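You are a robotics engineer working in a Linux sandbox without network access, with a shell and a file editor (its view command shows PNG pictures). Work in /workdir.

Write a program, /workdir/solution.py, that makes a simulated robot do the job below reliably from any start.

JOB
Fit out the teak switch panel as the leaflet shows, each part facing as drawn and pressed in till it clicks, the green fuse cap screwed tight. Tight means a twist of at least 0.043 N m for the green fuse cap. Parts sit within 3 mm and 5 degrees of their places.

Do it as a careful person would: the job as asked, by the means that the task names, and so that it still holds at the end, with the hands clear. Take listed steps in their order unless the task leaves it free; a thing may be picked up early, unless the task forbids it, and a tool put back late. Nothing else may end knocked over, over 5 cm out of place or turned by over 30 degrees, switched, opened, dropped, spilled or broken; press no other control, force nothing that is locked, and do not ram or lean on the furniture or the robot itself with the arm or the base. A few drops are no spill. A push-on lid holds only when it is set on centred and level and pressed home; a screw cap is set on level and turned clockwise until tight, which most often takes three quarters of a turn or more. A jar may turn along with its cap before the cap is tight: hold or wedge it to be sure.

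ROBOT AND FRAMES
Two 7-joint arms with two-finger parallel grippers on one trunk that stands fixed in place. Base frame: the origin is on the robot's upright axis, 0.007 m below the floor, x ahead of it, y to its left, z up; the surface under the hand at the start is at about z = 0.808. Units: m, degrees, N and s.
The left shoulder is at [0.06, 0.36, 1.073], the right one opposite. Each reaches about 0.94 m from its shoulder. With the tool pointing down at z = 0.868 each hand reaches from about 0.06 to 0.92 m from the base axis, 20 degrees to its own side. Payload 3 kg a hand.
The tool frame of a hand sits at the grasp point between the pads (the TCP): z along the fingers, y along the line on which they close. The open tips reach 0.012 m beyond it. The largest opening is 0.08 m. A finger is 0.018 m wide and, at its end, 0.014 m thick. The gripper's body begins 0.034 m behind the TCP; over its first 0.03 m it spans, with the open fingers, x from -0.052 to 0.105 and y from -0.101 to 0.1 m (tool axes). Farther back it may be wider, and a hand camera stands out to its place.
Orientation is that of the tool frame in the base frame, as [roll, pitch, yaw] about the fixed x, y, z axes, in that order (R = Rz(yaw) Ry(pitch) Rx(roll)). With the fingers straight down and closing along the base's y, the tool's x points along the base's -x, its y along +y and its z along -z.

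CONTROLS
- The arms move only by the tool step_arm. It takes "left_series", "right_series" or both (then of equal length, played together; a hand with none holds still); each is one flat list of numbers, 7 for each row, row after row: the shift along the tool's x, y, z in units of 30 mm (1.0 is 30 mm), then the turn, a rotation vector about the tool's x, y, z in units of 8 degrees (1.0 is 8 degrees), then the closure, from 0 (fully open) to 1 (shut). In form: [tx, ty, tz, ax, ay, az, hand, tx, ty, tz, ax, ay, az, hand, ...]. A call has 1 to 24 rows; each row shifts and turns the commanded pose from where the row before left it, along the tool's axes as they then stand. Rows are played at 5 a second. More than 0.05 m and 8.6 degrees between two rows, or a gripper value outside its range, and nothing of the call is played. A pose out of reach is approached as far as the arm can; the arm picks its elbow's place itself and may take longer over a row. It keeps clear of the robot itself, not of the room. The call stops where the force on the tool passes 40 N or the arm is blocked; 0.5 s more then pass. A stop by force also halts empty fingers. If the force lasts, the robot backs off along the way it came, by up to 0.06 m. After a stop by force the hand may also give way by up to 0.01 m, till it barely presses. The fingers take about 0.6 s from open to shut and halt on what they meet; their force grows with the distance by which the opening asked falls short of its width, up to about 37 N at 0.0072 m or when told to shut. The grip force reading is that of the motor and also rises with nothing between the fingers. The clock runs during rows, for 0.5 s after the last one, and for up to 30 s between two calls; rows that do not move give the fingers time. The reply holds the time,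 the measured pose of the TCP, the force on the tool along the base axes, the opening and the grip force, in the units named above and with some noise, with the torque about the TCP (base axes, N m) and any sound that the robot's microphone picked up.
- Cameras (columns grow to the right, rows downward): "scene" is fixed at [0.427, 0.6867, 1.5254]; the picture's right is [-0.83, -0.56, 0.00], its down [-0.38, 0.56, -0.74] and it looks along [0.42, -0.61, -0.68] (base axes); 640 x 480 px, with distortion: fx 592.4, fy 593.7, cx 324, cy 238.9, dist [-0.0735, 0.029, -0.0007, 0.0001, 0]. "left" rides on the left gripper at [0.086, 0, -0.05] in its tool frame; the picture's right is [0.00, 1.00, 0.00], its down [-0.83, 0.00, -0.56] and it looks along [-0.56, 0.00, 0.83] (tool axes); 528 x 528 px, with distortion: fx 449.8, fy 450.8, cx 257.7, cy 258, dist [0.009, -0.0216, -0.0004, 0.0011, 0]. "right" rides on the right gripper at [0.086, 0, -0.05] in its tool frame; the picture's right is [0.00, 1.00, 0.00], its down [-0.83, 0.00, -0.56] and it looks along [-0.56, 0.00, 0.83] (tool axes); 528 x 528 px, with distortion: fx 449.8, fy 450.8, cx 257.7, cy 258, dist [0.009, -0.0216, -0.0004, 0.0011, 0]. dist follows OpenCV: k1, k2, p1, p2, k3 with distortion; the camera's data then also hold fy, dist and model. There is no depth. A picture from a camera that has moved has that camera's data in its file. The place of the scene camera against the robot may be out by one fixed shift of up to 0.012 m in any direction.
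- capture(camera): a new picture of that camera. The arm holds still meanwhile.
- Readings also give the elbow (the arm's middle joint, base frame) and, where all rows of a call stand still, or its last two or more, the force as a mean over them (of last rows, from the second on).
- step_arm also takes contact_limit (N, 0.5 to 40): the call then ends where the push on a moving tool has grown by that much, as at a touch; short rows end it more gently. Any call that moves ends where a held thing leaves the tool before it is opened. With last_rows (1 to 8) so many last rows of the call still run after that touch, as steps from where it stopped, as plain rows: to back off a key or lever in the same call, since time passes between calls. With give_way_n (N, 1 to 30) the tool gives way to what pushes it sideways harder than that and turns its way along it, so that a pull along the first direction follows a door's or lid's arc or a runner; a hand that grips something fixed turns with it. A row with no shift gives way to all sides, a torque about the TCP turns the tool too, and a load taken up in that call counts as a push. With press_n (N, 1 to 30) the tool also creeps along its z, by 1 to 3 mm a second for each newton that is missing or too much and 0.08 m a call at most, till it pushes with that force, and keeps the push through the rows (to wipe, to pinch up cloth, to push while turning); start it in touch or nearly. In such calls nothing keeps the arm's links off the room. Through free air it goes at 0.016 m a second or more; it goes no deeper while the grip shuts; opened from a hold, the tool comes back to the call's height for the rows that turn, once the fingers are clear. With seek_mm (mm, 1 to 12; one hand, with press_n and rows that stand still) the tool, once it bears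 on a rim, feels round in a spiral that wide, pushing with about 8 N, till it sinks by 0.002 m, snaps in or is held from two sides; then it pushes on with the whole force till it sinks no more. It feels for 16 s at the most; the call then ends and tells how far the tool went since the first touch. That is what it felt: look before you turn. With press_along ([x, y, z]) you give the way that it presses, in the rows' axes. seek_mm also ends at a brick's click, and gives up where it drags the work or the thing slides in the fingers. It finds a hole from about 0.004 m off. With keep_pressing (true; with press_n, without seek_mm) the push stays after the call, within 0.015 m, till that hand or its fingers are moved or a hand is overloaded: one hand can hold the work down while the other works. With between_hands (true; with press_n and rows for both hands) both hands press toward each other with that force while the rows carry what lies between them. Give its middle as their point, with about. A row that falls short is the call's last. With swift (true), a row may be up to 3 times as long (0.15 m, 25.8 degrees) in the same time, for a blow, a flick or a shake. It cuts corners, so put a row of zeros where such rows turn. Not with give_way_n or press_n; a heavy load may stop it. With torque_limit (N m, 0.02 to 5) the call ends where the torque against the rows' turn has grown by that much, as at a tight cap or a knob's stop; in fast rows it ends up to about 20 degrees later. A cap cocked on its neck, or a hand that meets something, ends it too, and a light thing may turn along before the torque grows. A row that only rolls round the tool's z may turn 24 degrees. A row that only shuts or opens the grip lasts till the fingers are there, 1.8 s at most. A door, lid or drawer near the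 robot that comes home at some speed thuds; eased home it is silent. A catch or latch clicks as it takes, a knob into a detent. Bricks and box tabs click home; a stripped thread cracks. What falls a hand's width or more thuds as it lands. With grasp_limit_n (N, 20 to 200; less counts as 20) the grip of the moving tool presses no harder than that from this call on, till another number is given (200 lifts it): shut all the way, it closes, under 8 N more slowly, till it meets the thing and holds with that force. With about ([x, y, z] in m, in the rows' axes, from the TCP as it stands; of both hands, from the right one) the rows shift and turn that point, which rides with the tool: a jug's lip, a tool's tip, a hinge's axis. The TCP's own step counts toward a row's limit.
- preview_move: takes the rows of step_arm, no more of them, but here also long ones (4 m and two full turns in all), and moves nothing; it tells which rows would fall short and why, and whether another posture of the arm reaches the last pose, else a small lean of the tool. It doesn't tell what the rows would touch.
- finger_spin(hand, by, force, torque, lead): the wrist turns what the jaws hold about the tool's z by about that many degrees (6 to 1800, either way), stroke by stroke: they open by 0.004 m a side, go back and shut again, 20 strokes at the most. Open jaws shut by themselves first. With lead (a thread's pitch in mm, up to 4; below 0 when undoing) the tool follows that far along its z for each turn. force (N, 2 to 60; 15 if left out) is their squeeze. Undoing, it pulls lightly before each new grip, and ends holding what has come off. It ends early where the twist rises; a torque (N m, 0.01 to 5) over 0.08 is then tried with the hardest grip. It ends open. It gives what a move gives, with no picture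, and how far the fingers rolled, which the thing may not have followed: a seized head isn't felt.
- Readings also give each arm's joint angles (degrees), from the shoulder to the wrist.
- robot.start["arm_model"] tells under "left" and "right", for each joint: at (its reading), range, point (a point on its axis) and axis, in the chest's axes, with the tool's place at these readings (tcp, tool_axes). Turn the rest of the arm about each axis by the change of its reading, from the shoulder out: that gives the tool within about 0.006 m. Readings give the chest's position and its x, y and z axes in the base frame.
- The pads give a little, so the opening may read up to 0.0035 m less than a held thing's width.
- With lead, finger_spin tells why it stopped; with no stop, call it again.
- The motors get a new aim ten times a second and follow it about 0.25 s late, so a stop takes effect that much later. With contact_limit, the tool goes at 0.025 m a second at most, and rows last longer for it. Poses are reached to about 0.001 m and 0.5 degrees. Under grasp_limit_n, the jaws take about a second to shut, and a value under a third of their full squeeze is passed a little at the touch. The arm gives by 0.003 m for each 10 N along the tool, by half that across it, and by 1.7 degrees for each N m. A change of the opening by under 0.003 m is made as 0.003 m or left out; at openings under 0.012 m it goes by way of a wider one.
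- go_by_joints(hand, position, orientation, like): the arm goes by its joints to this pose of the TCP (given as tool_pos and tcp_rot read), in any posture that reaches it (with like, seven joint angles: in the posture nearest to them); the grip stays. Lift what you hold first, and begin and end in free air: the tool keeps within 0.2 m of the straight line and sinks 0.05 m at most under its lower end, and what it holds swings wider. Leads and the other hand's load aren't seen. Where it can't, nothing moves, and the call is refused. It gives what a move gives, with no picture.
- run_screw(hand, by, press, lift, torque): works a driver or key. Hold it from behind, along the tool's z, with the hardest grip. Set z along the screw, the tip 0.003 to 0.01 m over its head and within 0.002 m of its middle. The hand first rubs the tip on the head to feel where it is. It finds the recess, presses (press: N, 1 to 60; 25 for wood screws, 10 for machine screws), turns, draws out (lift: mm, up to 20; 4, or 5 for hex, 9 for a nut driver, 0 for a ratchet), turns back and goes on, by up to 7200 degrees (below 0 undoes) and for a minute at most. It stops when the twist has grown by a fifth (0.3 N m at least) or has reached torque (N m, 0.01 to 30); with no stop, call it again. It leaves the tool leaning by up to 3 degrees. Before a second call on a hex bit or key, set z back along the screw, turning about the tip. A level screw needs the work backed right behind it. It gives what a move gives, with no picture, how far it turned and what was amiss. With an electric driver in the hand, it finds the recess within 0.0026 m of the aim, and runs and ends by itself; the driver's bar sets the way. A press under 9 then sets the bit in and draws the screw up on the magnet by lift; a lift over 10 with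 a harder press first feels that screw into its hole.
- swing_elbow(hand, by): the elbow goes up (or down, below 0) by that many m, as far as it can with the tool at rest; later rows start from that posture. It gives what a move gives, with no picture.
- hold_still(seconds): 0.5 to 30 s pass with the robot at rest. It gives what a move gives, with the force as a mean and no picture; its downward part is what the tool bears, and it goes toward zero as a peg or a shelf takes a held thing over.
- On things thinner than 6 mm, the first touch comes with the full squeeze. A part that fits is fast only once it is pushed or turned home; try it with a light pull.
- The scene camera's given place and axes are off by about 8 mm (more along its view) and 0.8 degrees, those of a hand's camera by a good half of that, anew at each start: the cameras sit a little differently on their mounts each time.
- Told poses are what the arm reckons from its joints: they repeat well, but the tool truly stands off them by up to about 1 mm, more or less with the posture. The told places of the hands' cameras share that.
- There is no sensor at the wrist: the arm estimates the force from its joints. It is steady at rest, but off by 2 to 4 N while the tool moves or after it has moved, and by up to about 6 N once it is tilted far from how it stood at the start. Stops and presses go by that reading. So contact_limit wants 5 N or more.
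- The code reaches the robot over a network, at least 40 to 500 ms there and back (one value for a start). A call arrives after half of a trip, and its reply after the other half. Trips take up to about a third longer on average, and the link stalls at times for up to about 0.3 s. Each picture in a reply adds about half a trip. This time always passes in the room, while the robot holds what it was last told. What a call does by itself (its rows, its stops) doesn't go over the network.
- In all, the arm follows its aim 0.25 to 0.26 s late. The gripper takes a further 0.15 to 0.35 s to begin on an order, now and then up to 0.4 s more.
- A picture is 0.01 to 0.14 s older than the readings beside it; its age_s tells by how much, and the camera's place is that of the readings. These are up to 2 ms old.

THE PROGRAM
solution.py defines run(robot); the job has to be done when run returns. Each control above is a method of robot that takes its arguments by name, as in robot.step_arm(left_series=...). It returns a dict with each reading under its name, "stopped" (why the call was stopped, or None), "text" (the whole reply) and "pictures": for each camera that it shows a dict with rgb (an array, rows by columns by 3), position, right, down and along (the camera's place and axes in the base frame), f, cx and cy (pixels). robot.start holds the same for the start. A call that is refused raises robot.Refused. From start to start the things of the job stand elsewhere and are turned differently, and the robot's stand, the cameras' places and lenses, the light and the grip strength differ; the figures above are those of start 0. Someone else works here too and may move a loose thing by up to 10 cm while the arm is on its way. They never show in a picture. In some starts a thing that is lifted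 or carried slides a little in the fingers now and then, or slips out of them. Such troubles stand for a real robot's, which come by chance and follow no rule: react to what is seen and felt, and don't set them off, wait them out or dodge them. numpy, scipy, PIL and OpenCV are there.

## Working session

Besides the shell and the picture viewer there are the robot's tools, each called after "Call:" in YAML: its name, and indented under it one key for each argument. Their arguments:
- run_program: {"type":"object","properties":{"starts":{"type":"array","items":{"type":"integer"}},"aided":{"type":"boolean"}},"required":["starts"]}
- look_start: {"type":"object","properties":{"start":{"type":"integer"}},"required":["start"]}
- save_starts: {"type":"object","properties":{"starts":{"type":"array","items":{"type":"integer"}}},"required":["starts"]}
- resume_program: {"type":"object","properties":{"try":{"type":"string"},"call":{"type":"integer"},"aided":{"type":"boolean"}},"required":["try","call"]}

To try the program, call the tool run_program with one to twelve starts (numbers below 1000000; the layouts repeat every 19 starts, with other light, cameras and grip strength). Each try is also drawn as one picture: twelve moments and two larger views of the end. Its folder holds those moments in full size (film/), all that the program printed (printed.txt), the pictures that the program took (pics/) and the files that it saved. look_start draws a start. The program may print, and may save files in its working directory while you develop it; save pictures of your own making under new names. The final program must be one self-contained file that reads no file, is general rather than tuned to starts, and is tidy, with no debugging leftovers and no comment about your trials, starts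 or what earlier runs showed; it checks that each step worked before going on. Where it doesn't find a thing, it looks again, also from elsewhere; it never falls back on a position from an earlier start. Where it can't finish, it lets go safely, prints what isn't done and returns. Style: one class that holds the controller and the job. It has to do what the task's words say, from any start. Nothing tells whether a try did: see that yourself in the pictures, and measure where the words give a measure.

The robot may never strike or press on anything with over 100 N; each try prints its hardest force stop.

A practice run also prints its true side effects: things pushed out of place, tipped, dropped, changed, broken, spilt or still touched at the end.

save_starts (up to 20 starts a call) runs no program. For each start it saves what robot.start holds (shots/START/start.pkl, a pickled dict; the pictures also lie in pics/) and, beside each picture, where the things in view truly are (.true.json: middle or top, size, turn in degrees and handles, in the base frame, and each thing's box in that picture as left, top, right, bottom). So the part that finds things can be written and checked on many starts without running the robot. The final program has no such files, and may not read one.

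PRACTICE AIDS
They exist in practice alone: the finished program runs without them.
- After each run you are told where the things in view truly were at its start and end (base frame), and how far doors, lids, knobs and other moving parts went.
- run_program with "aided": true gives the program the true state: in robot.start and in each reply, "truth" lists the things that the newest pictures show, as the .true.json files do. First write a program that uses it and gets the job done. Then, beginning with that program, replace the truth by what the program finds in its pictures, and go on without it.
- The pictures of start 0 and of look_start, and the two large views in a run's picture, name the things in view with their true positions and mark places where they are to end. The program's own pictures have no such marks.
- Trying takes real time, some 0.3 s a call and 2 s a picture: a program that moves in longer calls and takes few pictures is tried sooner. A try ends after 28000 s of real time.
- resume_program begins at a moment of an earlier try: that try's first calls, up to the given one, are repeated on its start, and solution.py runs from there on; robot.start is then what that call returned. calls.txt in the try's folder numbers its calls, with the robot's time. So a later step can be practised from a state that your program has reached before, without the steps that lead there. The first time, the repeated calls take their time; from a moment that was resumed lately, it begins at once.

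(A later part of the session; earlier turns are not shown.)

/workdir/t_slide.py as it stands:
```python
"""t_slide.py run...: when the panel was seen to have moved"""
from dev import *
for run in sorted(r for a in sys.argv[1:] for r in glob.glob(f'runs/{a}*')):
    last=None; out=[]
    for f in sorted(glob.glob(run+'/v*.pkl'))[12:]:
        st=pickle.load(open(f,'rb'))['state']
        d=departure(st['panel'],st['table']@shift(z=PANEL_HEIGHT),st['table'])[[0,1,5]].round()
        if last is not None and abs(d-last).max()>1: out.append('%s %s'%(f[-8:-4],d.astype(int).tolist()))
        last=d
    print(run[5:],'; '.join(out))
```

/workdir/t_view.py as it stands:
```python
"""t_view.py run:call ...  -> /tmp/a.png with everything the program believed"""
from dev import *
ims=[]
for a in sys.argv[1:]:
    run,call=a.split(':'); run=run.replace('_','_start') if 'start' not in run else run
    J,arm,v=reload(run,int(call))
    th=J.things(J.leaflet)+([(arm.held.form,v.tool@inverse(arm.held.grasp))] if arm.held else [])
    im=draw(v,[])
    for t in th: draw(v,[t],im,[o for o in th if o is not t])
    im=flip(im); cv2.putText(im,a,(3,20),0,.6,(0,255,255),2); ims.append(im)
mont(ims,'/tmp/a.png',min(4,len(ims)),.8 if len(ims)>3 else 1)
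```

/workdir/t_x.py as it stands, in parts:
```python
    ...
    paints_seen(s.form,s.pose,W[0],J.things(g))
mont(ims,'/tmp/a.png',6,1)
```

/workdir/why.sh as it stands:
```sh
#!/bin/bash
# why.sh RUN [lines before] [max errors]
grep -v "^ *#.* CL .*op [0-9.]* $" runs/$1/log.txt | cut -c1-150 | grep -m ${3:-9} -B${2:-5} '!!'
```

Call:
run_program:
  starts: [39,40,41,42,43,44,45,46,47,48]
  aided: false

```text
start 39: the program ran to its end; ended at 2283 s after 1105 calls; force stops 0; side effects: none; picture: runs/032_start39/film.png
truly, at the start (base frame, m): pilot lamp module middle [0.747, -0.145, 0.813], turned 178.0 degrees; fuse holder module middle [0.632, -0.357, 0.813], turned 84.0 degrees; white switch module middle [0.595, 0.315, 0.813], turned -6.0 degrees; white switch module middle [0.823, 0.405, 0.813], turned -86.0 degrees; white switch module middle [0.893, 0.381, 0.813], turned 99.0 degrees; white switch module middle [0.753, 0.372, 0.813], turned 68.0 degrees; fan regulator module middle [0.677, 0.253, 0.824], turned -54.0 degrees; red main switch module middle [0.638, -0.288, 0.821], turned 139.0 degrees; grey blank module middle [0.754, 0.192, 0.813], turned -2.0 degrees; white switch module middle [0.614, -0.226, 0.813], turned -86.0 degrees; socket module middle [0.727, -0.21, 0.819], turned 94.0 degrees; white switch module middle [0.609, -0.174, 0.813], turned 129.0 degrees; blue bell push module middle [0.681, 0.369, 0.813], turned -82.0 degrees; blue cover frame middle [0.859, 0.29, 0.808], turned 2.0 degrees; blue cover frame middle [0.88, -0.23, 0.808], turned 2.0 degrees; green fuse cap middle [0.676, -0.153, 0.812], turned -72.0 degrees
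truly, at the end (base frame, m): pilot lamp module middle [0.745, 0.102, 0.844], turned 93.0 degrees; fuse holder module middle [0.745, 0.079, 0.843], turned -87.0 degrees; white switch module middle [0.747, 0.033, 0.845], turned -88.0 degrees; white switch module middle [0.663, 0.029, 0.846], turned -87.0 degrees; white switch module middle [0.666, -0.04, 0.845], turned -87.0 degrees; white switch module middle [0.75, -0.013, 0.845], turned -87.0 degrees; fan regulator module middle [0.751, -0.047, 0.848], turned -87.0 degrees; red main switch module middle [0.66, 0.087, 0.845], turned -87.0 degrees; grey blank module middle [0.661, 0.052, 0.843], turned -87.0 degrees; white switch module middle [0.749, 0.01, 0.846], turned -87.0 degrees; socket module middle [0.664, -0.005, 0.843], turned -87.0 degrees; white switch module middle [0.746, 0.056, 0.846], turned -87.0 degrees; blue bell push module middle [0.667, -0.063, 0.845], turned 93.0 degrees; blue cover frame middle [0.748, 0.022, 0.854], turned -87.0 degrees; blue cover frame middle [0.663, 0.018, 0.854], turned -87.0 degrees; green fuse cap middle [0.745, 0.079, 0.864], turned -53.0 degrees
!! carry #150 the fuse holder has left the fingers
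!! check_hold #209 the fuse holder is not made out in the fingers
All parts have clicked home and the fuse cap is tight.
fitted 18 calls 1105 cpu 380

start 40: the program ran to its end; ended at 1878 s after 1001 calls; force stops 0; side effects: none; picture: runs/032_start40/film.png
truly, at the start (base frame, m): pilot lamp module middle [0.803, -0.385, 0.82], turned -47.0 degrees; fuse holder module middle [0.609, -0.35, 0.82], turned 18.0 degrees; white switch module middle [0.598, 0.146, 0.82], turned 64.0 degrees; white switch module middle [0.8, 0.139, 0.82], turned 20.0 degrees; white switch module middle [0.595, 0.206, 0.82], turned -109.0 degrees; white switch module middle [0.735, 0.16, 0.82], turned -176.0 degrees; fan regulator module middle [0.729, 0.227, 0.831], turned -9.0 degrees; red main switch module middle [0.876, -0.389, 0.828], turned -153.0 degrees; grey blank module middle [0.83, 0.32, 0.82], turned -52.0 degrees; white switch module middle [0.677, -0.191, 0.828], turned -121.0 degrees; socket module middle [0.704, -0.266, 0.826], turned -110.0 degrees; white switch module middle [0.564, -0.205, 0.82], turned -178.0 degrees; blue bell push module middle [0.661, 0.165, 0.82], turned 80.0 degrees; blue cover frame middle [0.877, 0.238, 0.815], turned -6.0 degrees; blue cover frame middle [0.85, -0.298, 0.815], turned -3.0 degrees; green fuse cap middle [0.857, -0.286, 0.819], turned -172.0 degrees
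truly, at the end (base frame, m): pilot lamp module middle [0.751, 0.047, 0.851], turned -94.0 degrees; fuse holder module middle [0.75, 0.024, 0.851], turned -93.0 degrees; white switch module middle [0.744, -0.068, 0.853], turned -94.0 degrees; white switch module middle [0.658, -0.086, 0.853], turned -93.0 degrees; white switch module middle [0.746, -0.045, 0.853], turned -93.0 degrees; white switch module middle [0.662, -0.017, 0.852], turned -93.0 degrees; fan regulator module middle [0.742, -0.102, 0.855], turned -93.0 degrees; red main switch module middle [0.665, 0.04, 0.852], turned -93.0 degrees; grey blank module middle [0.664, 0.006, 0.85], turned -93.0 degrees; white switch module middle [0.748, 0.001, 0.853], turned -93.0 degrees; socket module middle [0.66, -0.051, 0.85], turned -93.0 degrees; white switch module middle [0.747, -0.022, 0.853], turned -93.0 degrees; blue bell push module middle [0.657, -0.109, 0.852], turned -93.0 degrees; blue cover frame middle [0.661, -0.028, 0.861], turned -93.0 degrees; blue cover frame middle [0.746, -0.033, 0.861], turned 86.0 degrees; green fuse cap middle [0.749, 0.024, 0.871], turned -46.0 degrees
!! check_hold #881 the fuse cap is not made out in the fingers
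All parts have clicked home and the fuse cap is tight.
fitted 18 calls 1001 cpu 283

start 41: the program ran to its end; ended at 2086 s after 1003 calls; force stops 0; side effects: none; picture: runs/032_start41/film.png
truly, at the start (base frame, m): pilot lamp module middle [0.653, -0.226, 0.814], turned 150.0 degrees; fuse holder module middle [0.826, -0.233, 0.814], turned 116.0 degrees; white switch module middle [0.649, 0.126, 0.814], turned -155.0 degrees; white switch module middle [0.734, 0.304, 0.814], turned -129.0 degrees; white switch module middle [0.683, 0.215, 0.814], turned -3.0 degrees; white switch module middle [0.931, 0.316, 0.814], turned 1.0 degrees; fan regulator module middle [0.837, 0.133, 0.824], turned 5.0 degrees; red main switch module middle [0.65, -0.304, 0.821], turned 24.0 degrees; grey blank module middle [0.756, 0.117, 0.814], turned -61.0 degrees; white switch module middle [0.614, -0.08, 0.813], turned -176.0 degrees; socket module middle [0.739, -0.234, 0.82], turned 159.0 degrees; white switch module middle [0.674, -0.391, 0.814], turned 8.0 degrees; blue bell push module middle [0.619, 0.026, 0.813], turned -96.0 degrees; blue cover frame middle [0.913, 0.231, 0.808], turned 6.0 degrees; blue cover frame middle [0.902, -0.311, 0.808], turned -1.0 degrees; green fuse cap middle [0.826, -0.311, 0.812], turned -125.0 degrees
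truly, at the end (base frame, m): pilot lamp module middle [0.789, 0.029, 0.845], turned -91.0 degrees; fuse holder module middle [0.789, 0.006, 0.844], turned -91.0 degrees; white switch module middle [0.703, -0.038, 0.846], turned -91.0 degrees; white switch module middle [0.788, -0.063, 0.846], turned -91.0 degrees; white switch module middle [0.789, -0.017, 0.846], turned -91.0 degrees; white switch module middle [0.787, -0.086, 0.846], turned -91.0 degrees; fan regulator module middle [0.786, -0.12, 0.849], turned -91.0 degrees; red main switch module middle [0.704, 0.019, 0.846], turned -91.0 degrees; grey blank module middle [0.704, -0.015, 0.844], turned 89.0 degrees; white switch module middle [0.788, -0.04, 0.846], turned -91.0 degrees; socket module middle [0.702, -0.073, 0.844], turned -91.0 degrees; white switch module middle [0.702, -0.107, 0.847], turned -91.0 degrees; blue bell push module middle [0.702, -0.13, 0.845], turned -92.0 degrees; blue cover frame middle [0.703, -0.05, 0.854], turned -91.0 degrees; blue cover frame middle [0.788, -0.051, 0.854], turned 89.0 degrees; green fuse cap middle [0.789, 0.006, 0.865], turned 96.0 degrees
All parts have clicked home and the fuse cap is tight.
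fitted 18 calls 1003 cpu 324

start 42: the program ran to its end; ended at 2203 s after 1160 calls; force stops 0; side effects: none; picture: runs/032_start42/film.png
truly, at the start (base frame, m): pilot lamp module middle [0.76, -0.244, 0.818], turned -56.0 degrees; fuse holder module middle [0.801, -0.402, 0.818], turned 0.0 degrees; white switch module middle [0.638, 0.115, 0.818], turned 152.0 degrees; white switch module middle [0.747, 0.202, 0.818], turned -100.0 degrees; white switch module middle [0.688, 0.266, 0.818], turned -176.0 degrees; white switch module middle [0.961, 0.292, 0.818], turned 70.0 degrees; fan regulator module middle [0.738, 0.133, 0.829], turned -169.0 degrees; red main switch module middle [0.682, -0.238, 0.826], turned 171.0 degrees; grey blank module middle [0.616, 0.23, 0.818], turned -112.0 degrees; white switch module middle [0.612, -0.392, 0.818], turned -121.0 degrees; socket module middle [0.697, -0.32, 0.824], turned 150.0 degrees; white switch module middle [0.605, -0.311, 0.818], turned 23.0 degrees; blue bell push module middle [0.652, 0.172, 0.825], turned -96.0 degrees; blue cover frame middle [0.91, 0.185, 0.812], turned -8.0 degrees; blue cover frame middle [0.851, -0.331, 0.812], turned -6.0 degrees; green fuse cap middle [0.815, -0.339, 0.816], turned 178.0 degrees
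truly, at the end (base frame, m): pilot lamp module middle [0.768, 0.022, 0.849], turned 86.0 degrees; fuse holder module middle [0.766, -0.001, 0.849], turned 86.0 degrees; white switch module middle [0.678, -0.041, 0.85], turned -94.0 degrees; white switch module middle [0.761, -0.07, 0.85], turned -95.0 degrees; white switch module middle [0.762, -0.047, 0.85], turned -94.0 degrees; white switch module middle [0.673, -0.11, 0.851], turned -94.0 degrees; fan regulator module middle [0.757, -0.127, 0.853], turned -94.0 degrees; red main switch module middle [0.682, 0.016, 0.85], turned -94.0 degrees; grey blank module middle [0.68, -0.018, 0.848], turned -94.0 degrees; white switch module middle [0.759, -0.093, 0.851], turned -94.0 degrees; socket module middle [0.675, -0.075, 0.848], turned -94.0 degrees; white switch module middle [0.764, -0.024, 0.85], turned -94.0 degrees; blue bell push module middle [0.671, -0.133, 0.85], turned -94.0 degrees; blue cover frame middle [0.677, -0.052, 0.858], turned 86.0 degrees; blue cover frame middle [0.762, -0.058, 0.858], turned 86.0 degrees; green fuse cap middle [0.765, -0.001, 0.869], turned -111.0 degrees
!! sight #447 the panel is no longer where it was
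!! review #565 the bell push is no longer where it was
!! pick #617 the fingers met something over the blank
All parts have clicked home and the fuse cap is tight.
fitted 18 calls 1160 cpu 395

start 43: the program ran to its end; ended at 1810 s after 952 calls; force stops 0; side effects: none; picture: runs/032_start43/film.png
truly, at the start (base frame, m): pilot lamp module middle [0.65, -0.172, 0.816], turned 101.0 degrees; fuse holder module middle [0.678, -0.27, 0.821], turned -88.0 degrees; white switch module middle [0.64, 0.288, 0.816], turned 5.0 degrees; white switch module middle [0.712, 0.175, 0.816], turned 80.0 degrees; white switch module middle [0.705, 0.351, 0.816], turned 147.0 degrees; white switch module middle [0.798, 0.182, 0.816], turned -85.0 degrees; fan regulator module middle [0.871, 0.356, 0.826], turned -32.0 degrees; red main switch module middle [0.739, -0.175, 0.823], turned -87.0 degrees; grey blank module middle [0.764, 0.262, 0.815], turned 78.0 degrees; white switch module middle [0.633, -0.22, 0.816], turned 69.0 degrees; socket module middle [0.749, -0.257, 0.821], turned -92.0 degrees; white switch module middle [0.662, -0.333, 0.816], turned 148.0 degrees; blue bell push module middle [0.699, 0.262, 0.823], turned -76.0 degrees; blue cover frame middle [0.915, 0.27, 0.81], turned -1.0 degrees; blue cover frame middle [0.909, -0.25, 0.81], turned -1.0 degrees; green fuse cap middle [0.818, -0.175, 0.814], turned 113.0 degrees
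truly, at the end (base frame, m): pilot lamp module middle [0.793, 0.09, 0.846], turned -90.0 degrees; fuse holder module middle [0.793, 0.067, 0.846], turned -90.0 degrees; white switch module middle [0.793, 0.021, 0.847], turned -90.0 degrees; white switch module middle [0.792, -0.025, 0.848], turned -90.0 degrees; white switch module middle [0.792, -0.002, 0.847], turned -90.0 degrees; white switch module middle [0.707, 0.022, 0.848], turned -90.0 degrees; fan regulator module middle [0.792, -0.059, 0.85], turned -90.0 degrees; red main switch module middle [0.708, 0.079, 0.847], turned -90.0 degrees; grey blank module middle [0.708, 0.045, 0.846], turned 90.0 degrees; white switch module middle [0.793, 0.044, 0.848], turned -90.0 degrees; socket module middle [0.707, -0.013, 0.845], turned -90.0 degrees; white switch module middle [0.707, -0.047, 0.847], turned -90.0 degrees; blue bell push module middle [0.706, -0.07, 0.847], turned -90.0 degrees; blue cover frame middle [0.707, 0.01, 0.856], turned 89.0 degrees; blue cover frame middle [0.792, 0.01, 0.856], turned 89.0 degrees; green fuse cap middle [0.793, 0.067, 0.866], turned -98.0 degrees
All parts have clicked home and the fuse cap is tight.
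fitted 18 calls 952 cpu 259

start 44: the program ran to its end; ended at 1851 s after 922 calls; force stops 0; side effects: none; picture: runs/032_start44/film.png
truly, at the start (base frame, m): pilot lamp module middle [0.653, -0.411, 0.804], turned 46.0 degrees; fuse holder module middle [0.952, -0.412, 0.804], turned -101.0 degrees; white switch module middle [0.617, 0.039, 0.804], turned 102.0 degrees; white switch module middle [0.655, 0.145, 0.804], turned -48.0 degrees; white switch module middle [0.865, 0.303, 0.804], turned 101.0 degrees; white switch module middle [0.715, 0.313, 0.804], turned 5.0 degrees; fan regulator module middle [0.729, 0.145, 0.815], turned -86.0 degrees; red main switch module middle [0.712, -0.228, 0.812], turned -84.0 degrees; grey blank module middle [0.718, 0.218, 0.804], turned -10.0 degrees; white switch module middle [0.618, -0.191, 0.804], turned -163.0 degrees; socket module middle [0.711, -0.321, 0.81], turned -91.0 degrees; white switch module middle [0.818, -0.245, 0.804], turned 98.0 degrees; blue bell push module middle [0.641, 0.274, 0.804], turned -116.0 degrees; blue cover frame middle [0.907, 0.215, 0.798], turned 10.0 degrees; blue cover frame middle [0.905, -0.317, 0.798], turned 0.0 degrees; green fuse cap middle [0.88, -0.405, 0.802], turned -77.0 degrees
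truly, at the end (base frame, m): pilot lamp module middle [0.788, 0.021, 0.835], turned -90.0 degrees; fuse holder module middle [0.788, -0.002, 0.834], turned -90.0 degrees; white switch module middle [0.787, -0.048, 0.836], turned -90.0 degrees; white switch module middle [0.788, -0.025, 0.836], turned -90.0 degrees; white switch module middle [0.702, -0.047, 0.836], turned -90.0 degrees; white switch module middle [0.787, -0.071, 0.836], turned -90.0 degrees; fan regulator module middle [0.787, -0.128, 0.839], turned -90.0 degrees; red main switch module middle [0.702, 0.01, 0.836], turned -90.0 degrees; grey blank module middle [0.702, -0.024, 0.834], turned 90.0 degrees; white switch module middle [0.787, -0.094, 0.837], turned -90.0 degrees; socket module middle [0.702, -0.082, 0.834], turned -90.0 degrees; white switch module middle [0.702, -0.116, 0.836], turned -90.0 degrees; blue bell push module middle [0.702, -0.139, 0.835], turned 90.0 degrees; blue cover frame middle [0.702, -0.059, 0.844], turned -90.0 degrees; blue cover frame middle [0.787, -0.059, 0.844], turned 90.0 degrees; green fuse cap middle [0.788, -0.002, 0.855], turned 121.0 degrees
All parts have clicked home and the fuse cap is tight.
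fitted 18 calls 922 cpu 282

start 45: the program ran to its end; ended at 1880 s after 976 calls; force stops 0; side effects: none; picture: runs/032_start45/film.png
truly, at the start (base frame, m): pilot lamp module middle [0.629, -0.25, 0.82], turned -93.0 degrees; fuse holder module middle [0.664, -0.328, 0.819], turned 5.0 degrees; white switch module middle [0.768, 0.24, 0.82], turned 68.0 degrees; white switch module middle [0.654, 0.225, 0.82], turned 102.0 degrees; white switch module middle [0.671, 0.288, 0.82], turned -14.0 degrees; white switch module middle [0.934, 0.233, 0.82], turned 137.0 degrees; fan regulator module middle [0.771, 0.077, 0.83], turned -96.0 degrees; red main switch module middle [0.821, -0.439, 0.827], turned 103.0 degrees; grey blank module middle [0.832, 0.236, 0.819], turned -95.0 degrees; white switch module middle [0.58, -0.174, 0.82], turned 86.0 degrees; socket module middle [0.734, -0.262, 0.825], turned -87.0 degrees; white switch module middle [0.585, -0.428, 0.827], turned -88.0 degrees; blue bell push module middle [0.661, 0.098, 0.82], turned -135.0 degrees; blue cover frame middle [0.903, 0.155, 0.814], turned -6.0 degrees; blue cover frame middle [0.848, -0.362, 0.814], turned -6.0 degrees; green fuse cap middle [0.6, -0.35, 0.818], turned 175.0 degrees
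truly, at the end (base frame, m): pilot lamp module middle [0.765, -0.013, 0.851], turned -96.0 degrees; fuse holder module middle [0.763, -0.036, 0.85], turned -97.0 degrees; white switch module middle [0.673, -0.072, 0.852], turned -96.0 degrees; white switch module middle [0.758, -0.081, 0.851], turned -96.0 degrees; white switch module middle [0.753, -0.127, 0.851], turned -96.0 degrees; white switch module middle [0.666, -0.141, 0.852], turned -96.0 degrees; fan regulator module middle [0.749, -0.161, 0.854], turned -96.0 degrees; red main switch module middle [0.679, -0.015, 0.851], turned -96.0 degrees; grey blank module middle [0.676, -0.049, 0.85], turned 84.0 degrees; white switch module middle [0.756, -0.104, 0.851], turned -96.0 degrees; socket module middle [0.67, -0.107, 0.849], turned -96.0 degrees; white switch module middle [0.76, -0.058, 0.852], turned -96.0 degrees; blue bell push module middle [0.664, -0.164, 0.851], turned 84.0 degrees; blue cover frame middle [0.672, -0.084, 0.86], turned -96.0 degrees; blue cover frame middle [0.757, -0.093, 0.86], turned 84.0 degrees; green fuse cap middle [0.763, -0.036, 0.87], turned 99.0 degrees
!! review #138 the socket is no longer where it was
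All parts have clicked home and the fuse cap is tight.
fitted 18 calls 976 cpu 302

start 46: the program ran to its end; ended at 2301 s after 1061 calls; force stops 0; side effects: none; picture: runs/032_start46/film.png
truly, at the start (base frame, m): pilot lamp module middle [0.636, -0.126, 0.816], turned -76.0 degrees; fuse holder module middle [0.661, -0.191, 0.809], turned 141.0 degrees; white switch module middle [0.751, 0.381, 0.809], turned 32.0 degrees; white switch module middle [0.621, 0.201, 0.809], turned -118.0 degrees; white switch module middle [0.583, 0.409, 0.809], turned 29.0 degrees; white switch module middle [0.59, 0.307, 0.809], turned -44.0 degrees; fan regulator module middle [0.692, 0.278, 0.82], turned -92.0 degrees; red main switch module middle [0.752, -0.141, 0.817], turned -111.0 degrees; grey blank module middle [0.659, 0.375, 0.809], turned 77.0 degrees; white switch module middle [0.85, -0.287, 0.809], turned -4.0 degrees; socket module middle [0.739, -0.212, 0.815], turned -84.0 degrees; white switch module middle [0.661, -0.34, 0.809], turned 2.0 degrees; blue bell push module middle [0.735, 0.21, 0.809], turned 8.0 degrees; blue cover frame middle [0.841, 0.313, 0.803], turned 5.0 degrees; blue cover frame middle [0.885, -0.205, 0.803], turned 5.0 degrees; green fuse cap middle [0.662, -0.275, 0.807], turned -29.0 degrees
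truly, at the end (base frame, m): pilot lamp module middle [0.738, 0.128, 0.84], turned -84.0 degrees; fuse holder module middle [0.741, 0.105, 0.839], turned 96.0 degrees; white switch module middle [0.748, 0.036, 0.842], turned -84.0 degrees; white switch module middle [0.75, 0.013, 0.841], turned -84.0 degrees; white switch module middle [0.743, 0.082, 0.841], turned -83.0 degrees; white switch module middle [0.746, 0.059, 0.841], turned -84.0 degrees; fan regulator module middle [0.754, -0.021, 0.844], turned -84.0 degrees; red main switch module middle [0.655, 0.107, 0.841], turned -84.0 degrees; grey blank module middle [0.659, 0.073, 0.839], turned 96.0 degrees; white switch module middle [0.661, 0.05, 0.841], turned -84.0 degrees; socket module middle [0.665, 0.015, 0.839], turned -84.0 degrees; white switch module middle [0.669, -0.019, 0.841], turned -84.0 degrees; blue bell push module middle [0.671, -0.042, 0.841], turned 96.0 degrees; blue cover frame middle [0.747, 0.047, 0.849], turned -84.0 degrees; blue cover frame middle [0.662, 0.038, 0.849], turned 96.0 degrees; green fuse cap middle [0.74, 0.105, 0.86], turned -89.0 degrees
All parts have clicked home and the fuse cap is tight.
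fitted 18 calls 1061 cpu 325

start 47: the program ran to its end; ended at 1812 s after 993 calls; force stops 0; side effects: none; picture: runs/032_start47/film.png
truly, at the start (base frame, m): pilot lamp module middle [0.666, -0.129, 0.809], turned 138.0 degrees; fuse holder module middle [0.646, -0.28, 0.809], turned 83.0 degrees; white switch module middle [0.634, 0.213, 0.809], turned 93.0 degrees; white switch module middle [0.648, 0.35, 0.809], turned -137.0 degrees; white switch module middle [0.662, 0.429, 0.809], turned 90.0 degrees; white switch module middle [0.886, 0.416, 0.809], turned -52.0 degrees; fan regulator module middle [0.743, 0.228, 0.82], turned -126.0 degrees; red main switch module middle [0.741, -0.114, 0.817], turned -105.0 degrees; grey blank module middle [0.739, 0.407, 0.809], turned 120.0 degrees; white switch module middle [0.658, -0.201, 0.817], turned -65.0 degrees; socket module middle [0.745, -0.199, 0.815], turned -169.0 degrees; white switch module middle [0.816, -0.108, 0.809], turned -161.0 degrees; blue bell push module middle [0.642, 0.276, 0.809], turned -83.0 degrees; blue cover frame middle [0.878, 0.327, 0.803], turned 3.0 degrees; blue cover frame middle [0.908, -0.192, 0.803], turned 3.0 degrees; green fuse cap middle [0.68, -0.331, 0.807], turned -162.0 degrees
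truly, at the end (base frame, m): pilot lamp module middle [0.767, 0.14, 0.84], turned 93.0 degrees; fuse holder module middle [0.769, 0.117, 0.84], turned 94.0 degrees; white switch module middle [0.687, 0.065, 0.841], turned -86.0 degrees; white switch module middle [0.772, 0.071, 0.841], turned -86.0 degrees; white switch module middle [0.773, 0.048, 0.841], turned -86.0 degrees; white switch module middle [0.775, 0.025, 0.841], turned -86.0 degrees; fan regulator module middle [0.777, -0.01, 0.844], turned -86.0 degrees; red main switch module middle [0.683, 0.122, 0.841], turned -86.0 degrees; grey blank module middle [0.686, 0.088, 0.839], turned 94.0 degrees; white switch module middle [0.77, 0.094, 0.841], turned -86.0 degrees; socket module middle [0.689, 0.03, 0.839], turned -86.0 degrees; white switch module middle [0.691, -0.004, 0.841], turned -86.0 degrees; blue bell push module middle [0.693, -0.027, 0.841], turned 94.0 degrees; blue cover frame middle [0.772, 0.059, 0.849], turned -86.0 degrees; blue cover frame middle [0.688, 0.053, 0.849], turned 94.0 degrees; green fuse cap middle [0.768, 0.117, 0.86], turned -98.0 degrees
All parts have clicked home and the fuse cap is tight.
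fitted 18 calls 993 cpu 289

start 48: the program ran to its end; ended at 1941 s after 989 calls; force stops 0; side effects: none; picture: runs/032_start48/film.png
truly, at the start (base frame, m): pilot lamp module middle [0.723, -0.15, 0.808], turned -126.0 degrees; fuse holder module middle [0.674, -0.279, 0.808], turned -31.0 degrees; white switch module middle [0.735, 0.197, 0.808], turned -88.0 degrees; white switch module middle [0.896, 0.366, 0.808], turned -39.0 degrees; white switch module middle [0.652, 0.368, 0.808], turned -135.0 degrees; white switch module middle [0.8, 0.365, 0.808], turned 5.0 degrees; fan regulator module middle [0.684, 0.276, 0.819], turned -175.0 degrees; red main switch module middle [0.799, -0.172, 0.816], turned -126.0 degrees; grey blank module middle [0.787, 0.287, 0.808], turned -172.0 degrees; white switch module middle [0.657, -0.204, 0.816], turned -100.0 degrees; socket module middle [0.748, -0.24, 0.814], turned -95.0 degrees; white switch module middle [0.842, -0.345, 0.808], turned -3.0 degrees; blue bell push module middle [0.834, 0.185, 0.808], turned -79.0 degrees; blue cover frame middle [0.928, 0.278, 0.803], turned -1.0 degrees; blue cover frame middle [0.899, -0.255, 0.803], turned -3.0 degrees; green fuse cap middle [0.649, -0.347, 0.807], turned 162.0 degrees
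truly, at the end (base frame, m): pilot lamp module middle [0.798, 0.093, 0.839], turned -92.0 degrees; fuse holder module middle [0.796, 0.07, 0.839], turned 87.0 degrees; white switch module middle [0.793, -0.022, 0.84], turned -92.0 degrees; white switch module middle [0.794, 0.001, 0.84], turned -92.0 degrees; white switch module middle [0.795, 0.024, 0.841], turned -92.0 degrees; white switch module middle [0.71, 0.027, 0.841], turned -92.0 degrees; fan regulator module middle [0.791, -0.057, 0.843], turned -92.0 degrees; red main switch module middle [0.712, 0.085, 0.84], turned -92.0 degrees; grey blank module middle [0.711, 0.05, 0.838], turned 88.0 degrees; white switch module middle [0.796, 0.047, 0.84], turned -92.0 degrees; socket module middle [0.708, -0.007, 0.838], turned -92.0 degrees; white switch module middle [0.707, -0.042, 0.841], turned -92.0 degrees; blue bell push module middle [0.706, -0.065, 0.84], turned 88.0 degrees; blue cover frame middle [0.709, 0.016, 0.849], turned 88.0 degrees; blue cover frame middle [0.794, 0.012, 0.849], turned 88.0 degrees; green fuse cap middle [0.796, 0.07, 0.859], turned -120.0 degrees
All parts have clicked home and the fuse cap is tight.
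fitted 18 calls 989 cpu 290
```

```bash
cd /workdir; ls runs/032_start39/ | grep -v -E "^(o|v|s)[0-9]" ; ls runs/032_start39/film; for s in 39 40 42 45; do echo == $s; ./why.sh 032_start$s 4 2>&1 | cut -c1-220 | head -40; done
```

```text
calls.txt
film
film.png
log.txt
pics
printed.txt
solution.py
00_0s.png
01_54s.png
02_99s.png
03_203s.png
04_324s.png
05_558s.png
06_771s.png
07_1066s.png
08_1317s.png
09_1625s.png
10_1899s.png
11_2283s.png
== 39
  pick #137 right fuse holder [ -91.2 -380.6   11.5] cost 12.4 w 45/54 5 > 5 [ -42.5 -253.    11. ] tcp [-0.  -8.3  2. ]
   review #142 fuse holder [ 0.4 -0.1 -0.9  0.7  0.5 -0.6] sup 0.56 col 0.93 
   hold #148 [-0.1 -0.1 -0.1  0.1  0.  -0.1] sup 0.64 op 44.5 
   #150  r  [ 749.5 -198.3  872.5] F [-1.2  0.3 -0.8] op 0.0 stopped in row 19 (right hand): the held thing left the tool; the commanded pose is now t
  !! carry #150 the fuse holder has left the fingers
--
  #198 swing_elbow l [ 34.  12. -32. 108.   8.  76.   2.] [ 34.  12. -32. 108.   8.  76.   2.] moved 0.1 
 survey: missing {} fuse hol 107,-195,11 up-1.0 r1.76 #199 cpu 116
  pick #199 right fuse holder [ 106.7 -194.7   10.7] cost 36.7 w 38/83 50 > 45v [-74.8 192.8  11. ] tcp [ -0.   -5.8 -15.9]
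   review #203 fuse holder [ 0.1  1.  -0.3  0.4  0.9  0. ] sup 0.56 col 0.91 
   !! check_hold #209 the fuse holder is not made out in the fingers
== 40
   put #863 [ -64.1 -284.2    9. ] up 0.0 20
  pick #866 left fuse cap [ -63.6 -285.3    9.9] cost 4.7 w 18/27 50v > 40 final tcp [ 0.   5.2 14.2]
   review #871 fuse cap [-1.1 -0.2 -1.1  0.1 -0.2  0.4] sup 0.80 col 0.92 
   hold #877 [-0.3 -0.  -0.3  0.  -0.   0. ] sup 0.70 op 16.7 
   !! check_hold #881 the fuse cap is not made out in the fingers
== 42
  pick #431 right regulator [  2.9 191.6  21.2] cost 1.2 w 45/54 20 > 20 final tcp [ 0.  -8.8  9.3]
   review #435 regulator [-0.4  1.3 -0.1  0.3 -0.1  0.5] sup 0.59 col 0.88 
   hold #441 [-0.4  0.2 -0.5 -0.  -0.1  0. ] sup 0.63 op 44.5 
   hold #447 [-0.   0.  -0.   0.1  0.  -0. ] sup 0.58 op 44.5 
   !! sight #447 the panel is no longer where it was
--
  #560  r  [680.6  14.5 878.7] F [-4.1 -6.2 17.2] op 0.0 heard: snap
== seat 8 blank #561 cpu 213
  pick #561 right blank [-133.5  277.4   11.3] cost 2.6 w 45/54 51v > 40 final tcp [0.  6.  7.2]
   #564 swing_elbow r [ 75.  66. -32.  62. -26.  55. 101.] [ 73.  65. -29.  62. -30.  55. 103.] moved 0.2 
   !! review #565 the bell push is no longer where it was
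--
 survey: missing {} bell pus -6,220,22 up1.0 r1.87 #610 cpu 232
  pick #610 left blank [-133.6  277.6   10.2] cost 4.8 w 45/54 41v > 50 final tcp [ 0.   7.1 11.4]
   #613 swing_elbow l [-38.  38.  53. 145.  23. -32. -51.] [-16.  29.  24. 146.  -8. -31. -15.] moved 1.4 
   review #614 blank [ 0.5  0.3  0.1  2.1 -1.  -2.3] sup 0.70 col 0.91 
  !! pick #617 the fingers met something over the blank
== 45
  #132  r  [762.5  -9.6 886.9] F [-5.4 -1.  14.9] op 0.0 
  #133  r  [761.9 -10.2 882. ] F [-1.5  0.8 11.9] op 0.0 heard: snap
== seat 1 fuse holder #134 cpu 53
  pick #134 right fuse holder [ -29.6 -246.2   11. ] cost 6.8 w 45/54 6 > 5 [ -11.3 -258.2   11. ] tcp [0.  8.3 5.5]
   !! review #138 the socket is no longer where it was
```

View /workdir/runs/032_start42/film.png

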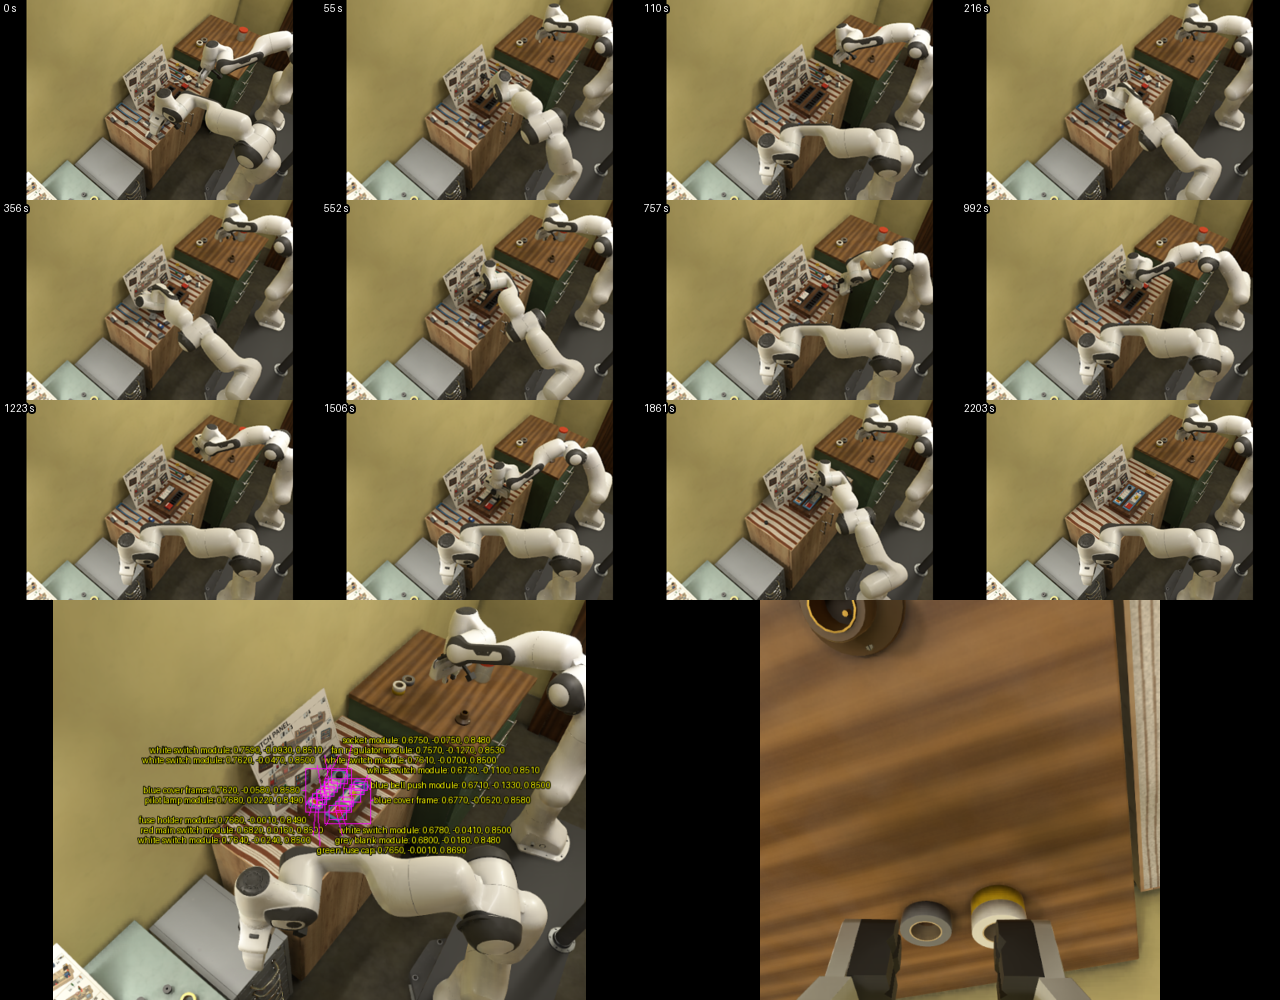

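```bash
cd /workdir && cat > t_end.py <<'E'
"""t_end.py 032 -> /tmp/a.png: last hand-camera picture of each try"""
import sys,glob,cv2,numpy as np,os,pickle
tiles=[]
for r in sorted(glob.glob(f'runs/{sys.argv[1]}_start*')):
    fs=sorted(glob.glob(r+'/pics/*.png'),key=lambda f:int(os.path.basename(f).split('_')[0]))
    im=cv2.imread(fs[-1]); im=cv2.resize(im,(400,400))
    cv2.putText(im,r.split('/')[1]+' '+os.path.basename(fs[-1]),(4,16),0,.5,(0,255,255),1); tiles.append(im)
while len(tiles)%4: tiles.append(0*tiles[0])
cv2.imwrite('/tmp/a.png',np.vstack([np.hstack(tiles[i:i+4]) for i in range(0,len(tiles),4)]))
E
ls runs/032_start39/pics | tail -4; ls runs/032_start39/pics | wc -l; python t_end.py 032
```

```text
981_right.json
981_right.png
995_right.json
995_right.png
312
```

View /tmp/a.png

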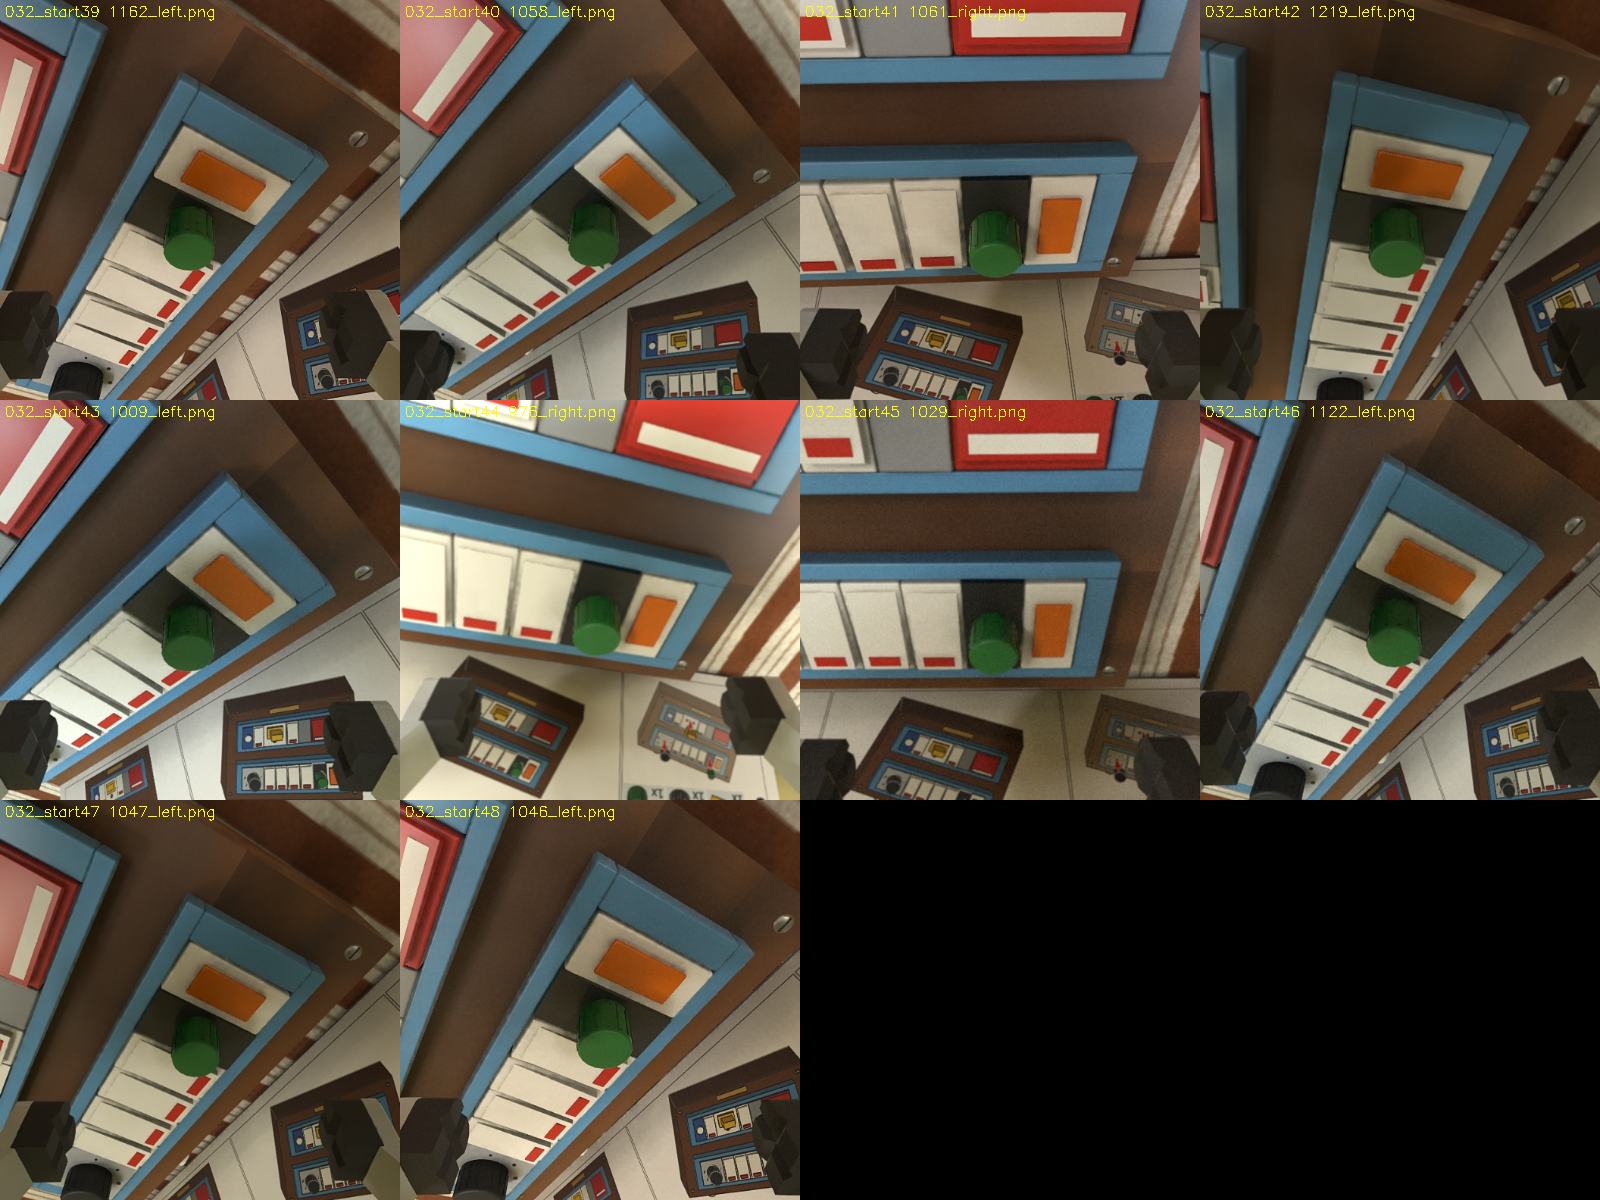

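```bash
cd /workdir && grep -n -A7 "pick #610" runs/032_start42/log.txt | cut -c1-260; grep -A3 "survey.*#6[0-9][0-9]" runs/032_start42/log.txt | tail -8 | cut -c1-220; grep -A5 "sight #447" runs/032_start42/log.txt | cut -c1-220; python t_slide.py 032 2>&1 | cut -c1-200 | tail -12; python t_view.py 032_40:881 032_42:447 032_42:614 032_39:209
```

```text
228:  pick #610 left blank [-133.6  277.6   10.2] cost 4.8 w 45/54 41v > 50 final tcp [ 0.   7.1 11.4]
229-   #613 swing_elbow l [-38.  38.  53. 145.  23. -32. -51.] [-16.  29.  24. 146.  -8. -31. -15.] moved 1.4 
230-   review #614 blank [ 0.5  0.3  0.1  2.1 -1.  -2.3] sup 0.70 col 0.91 
231-   #617  l CL [601.  237.3 832.8] F [-0.6  0.4 -1.8] op 54.0 
232-  !! pick #617 the fingers met something over the blank
233-  #625 swing_elbow l [ -46.   48.   72.   98.  -71.   46. -134.] [ -18.   25.   30.  102.  -30.   26. -152.] moved 0.4 
234-  #659 swing_elbow r [ 38.  11. -34. 116.   7.  48.  64.] [ 38.  11. -34. 116.   7.  49.  64.] moved 0.2 
235-  #664 swing_elbow r [ 28.  15. -32. 103.   8.  81.  -8.] [ 28.  15. -32. 103.   8.  81.  -8.] moved 0.1 
  pick #610 left blank [-133.6  277.6   10.2] cost 4.8 w 45/54 41v > 50 final tcp [ 0.   7.1 11.4]
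   #613 swing_elbow l [-38.  38.  53. 145.  23. -32. -51.] [-16.  29.  24. 146.  -8. -31. -15.] moved 1.4 
   review #614 blank [ 0.5  0.3  0.1  2.1 -1.  -2.3] sup 0.70 col 0.91 
--
 survey: missing {}  #665 cpu 256
  pick #665 right blank [-133.8  277.9   10.1] cost 5.3 w 45/54 40v > 50 final tcp [ 0.   7.1 11.4]
   #670 swing_elbow r [ 73.  64. -30.  62. -16.  54.  95.] [ 70.  63. -24.  61. -23.  55.  98.] moved 0.2 
   review #671 blank [ 1.9 -0.3 -0.1  0.6 -0.6 -1. ] sup 0.68 col 0.85 
   !! sight #447 the panel is no longer where it was
   #452  r CL [ 616.4 -347.1  851.6] F [ 0.5 -0.9 -0.8] op 44.5 
   #453  r CL [ 616.3 -347.4  838.4] F [ 0.3 -0.4 -0.5] op 44.5 TOUCH7
 survey: missing {} regulato -70,-288,22 up1.0 r2.07 #498 cpu 201
  pick #498 right regulator [ -70.2 -287.6   22.1] cost 0.3 w 45/54 0 > 0 final tcp [0.  0.  8.7]
   review #502 regulator [-0.3  0.6 -0.5  0.7  0.4  0.2] sup 0.60 col 0.95 
032_start39 0376 [0, -1, 0]; 0499 [-2, -1, 0]; 0935 [-2, -2, 0]
032_start40 0315 [0, -1, 0]; 0373 [1, 1, 0]; 0412 [0, -1, 0]; 0489 [0, -1, 0]; 0802 [1, 1, 0]
032_start41 
032_start42 1097 [3, 3, 2]
032_start43 
032_start44 
032_start45 
032_start46 0323 [3, 4, 1]
032_start47 
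032_start48 0411 [2, 3, 0]
```

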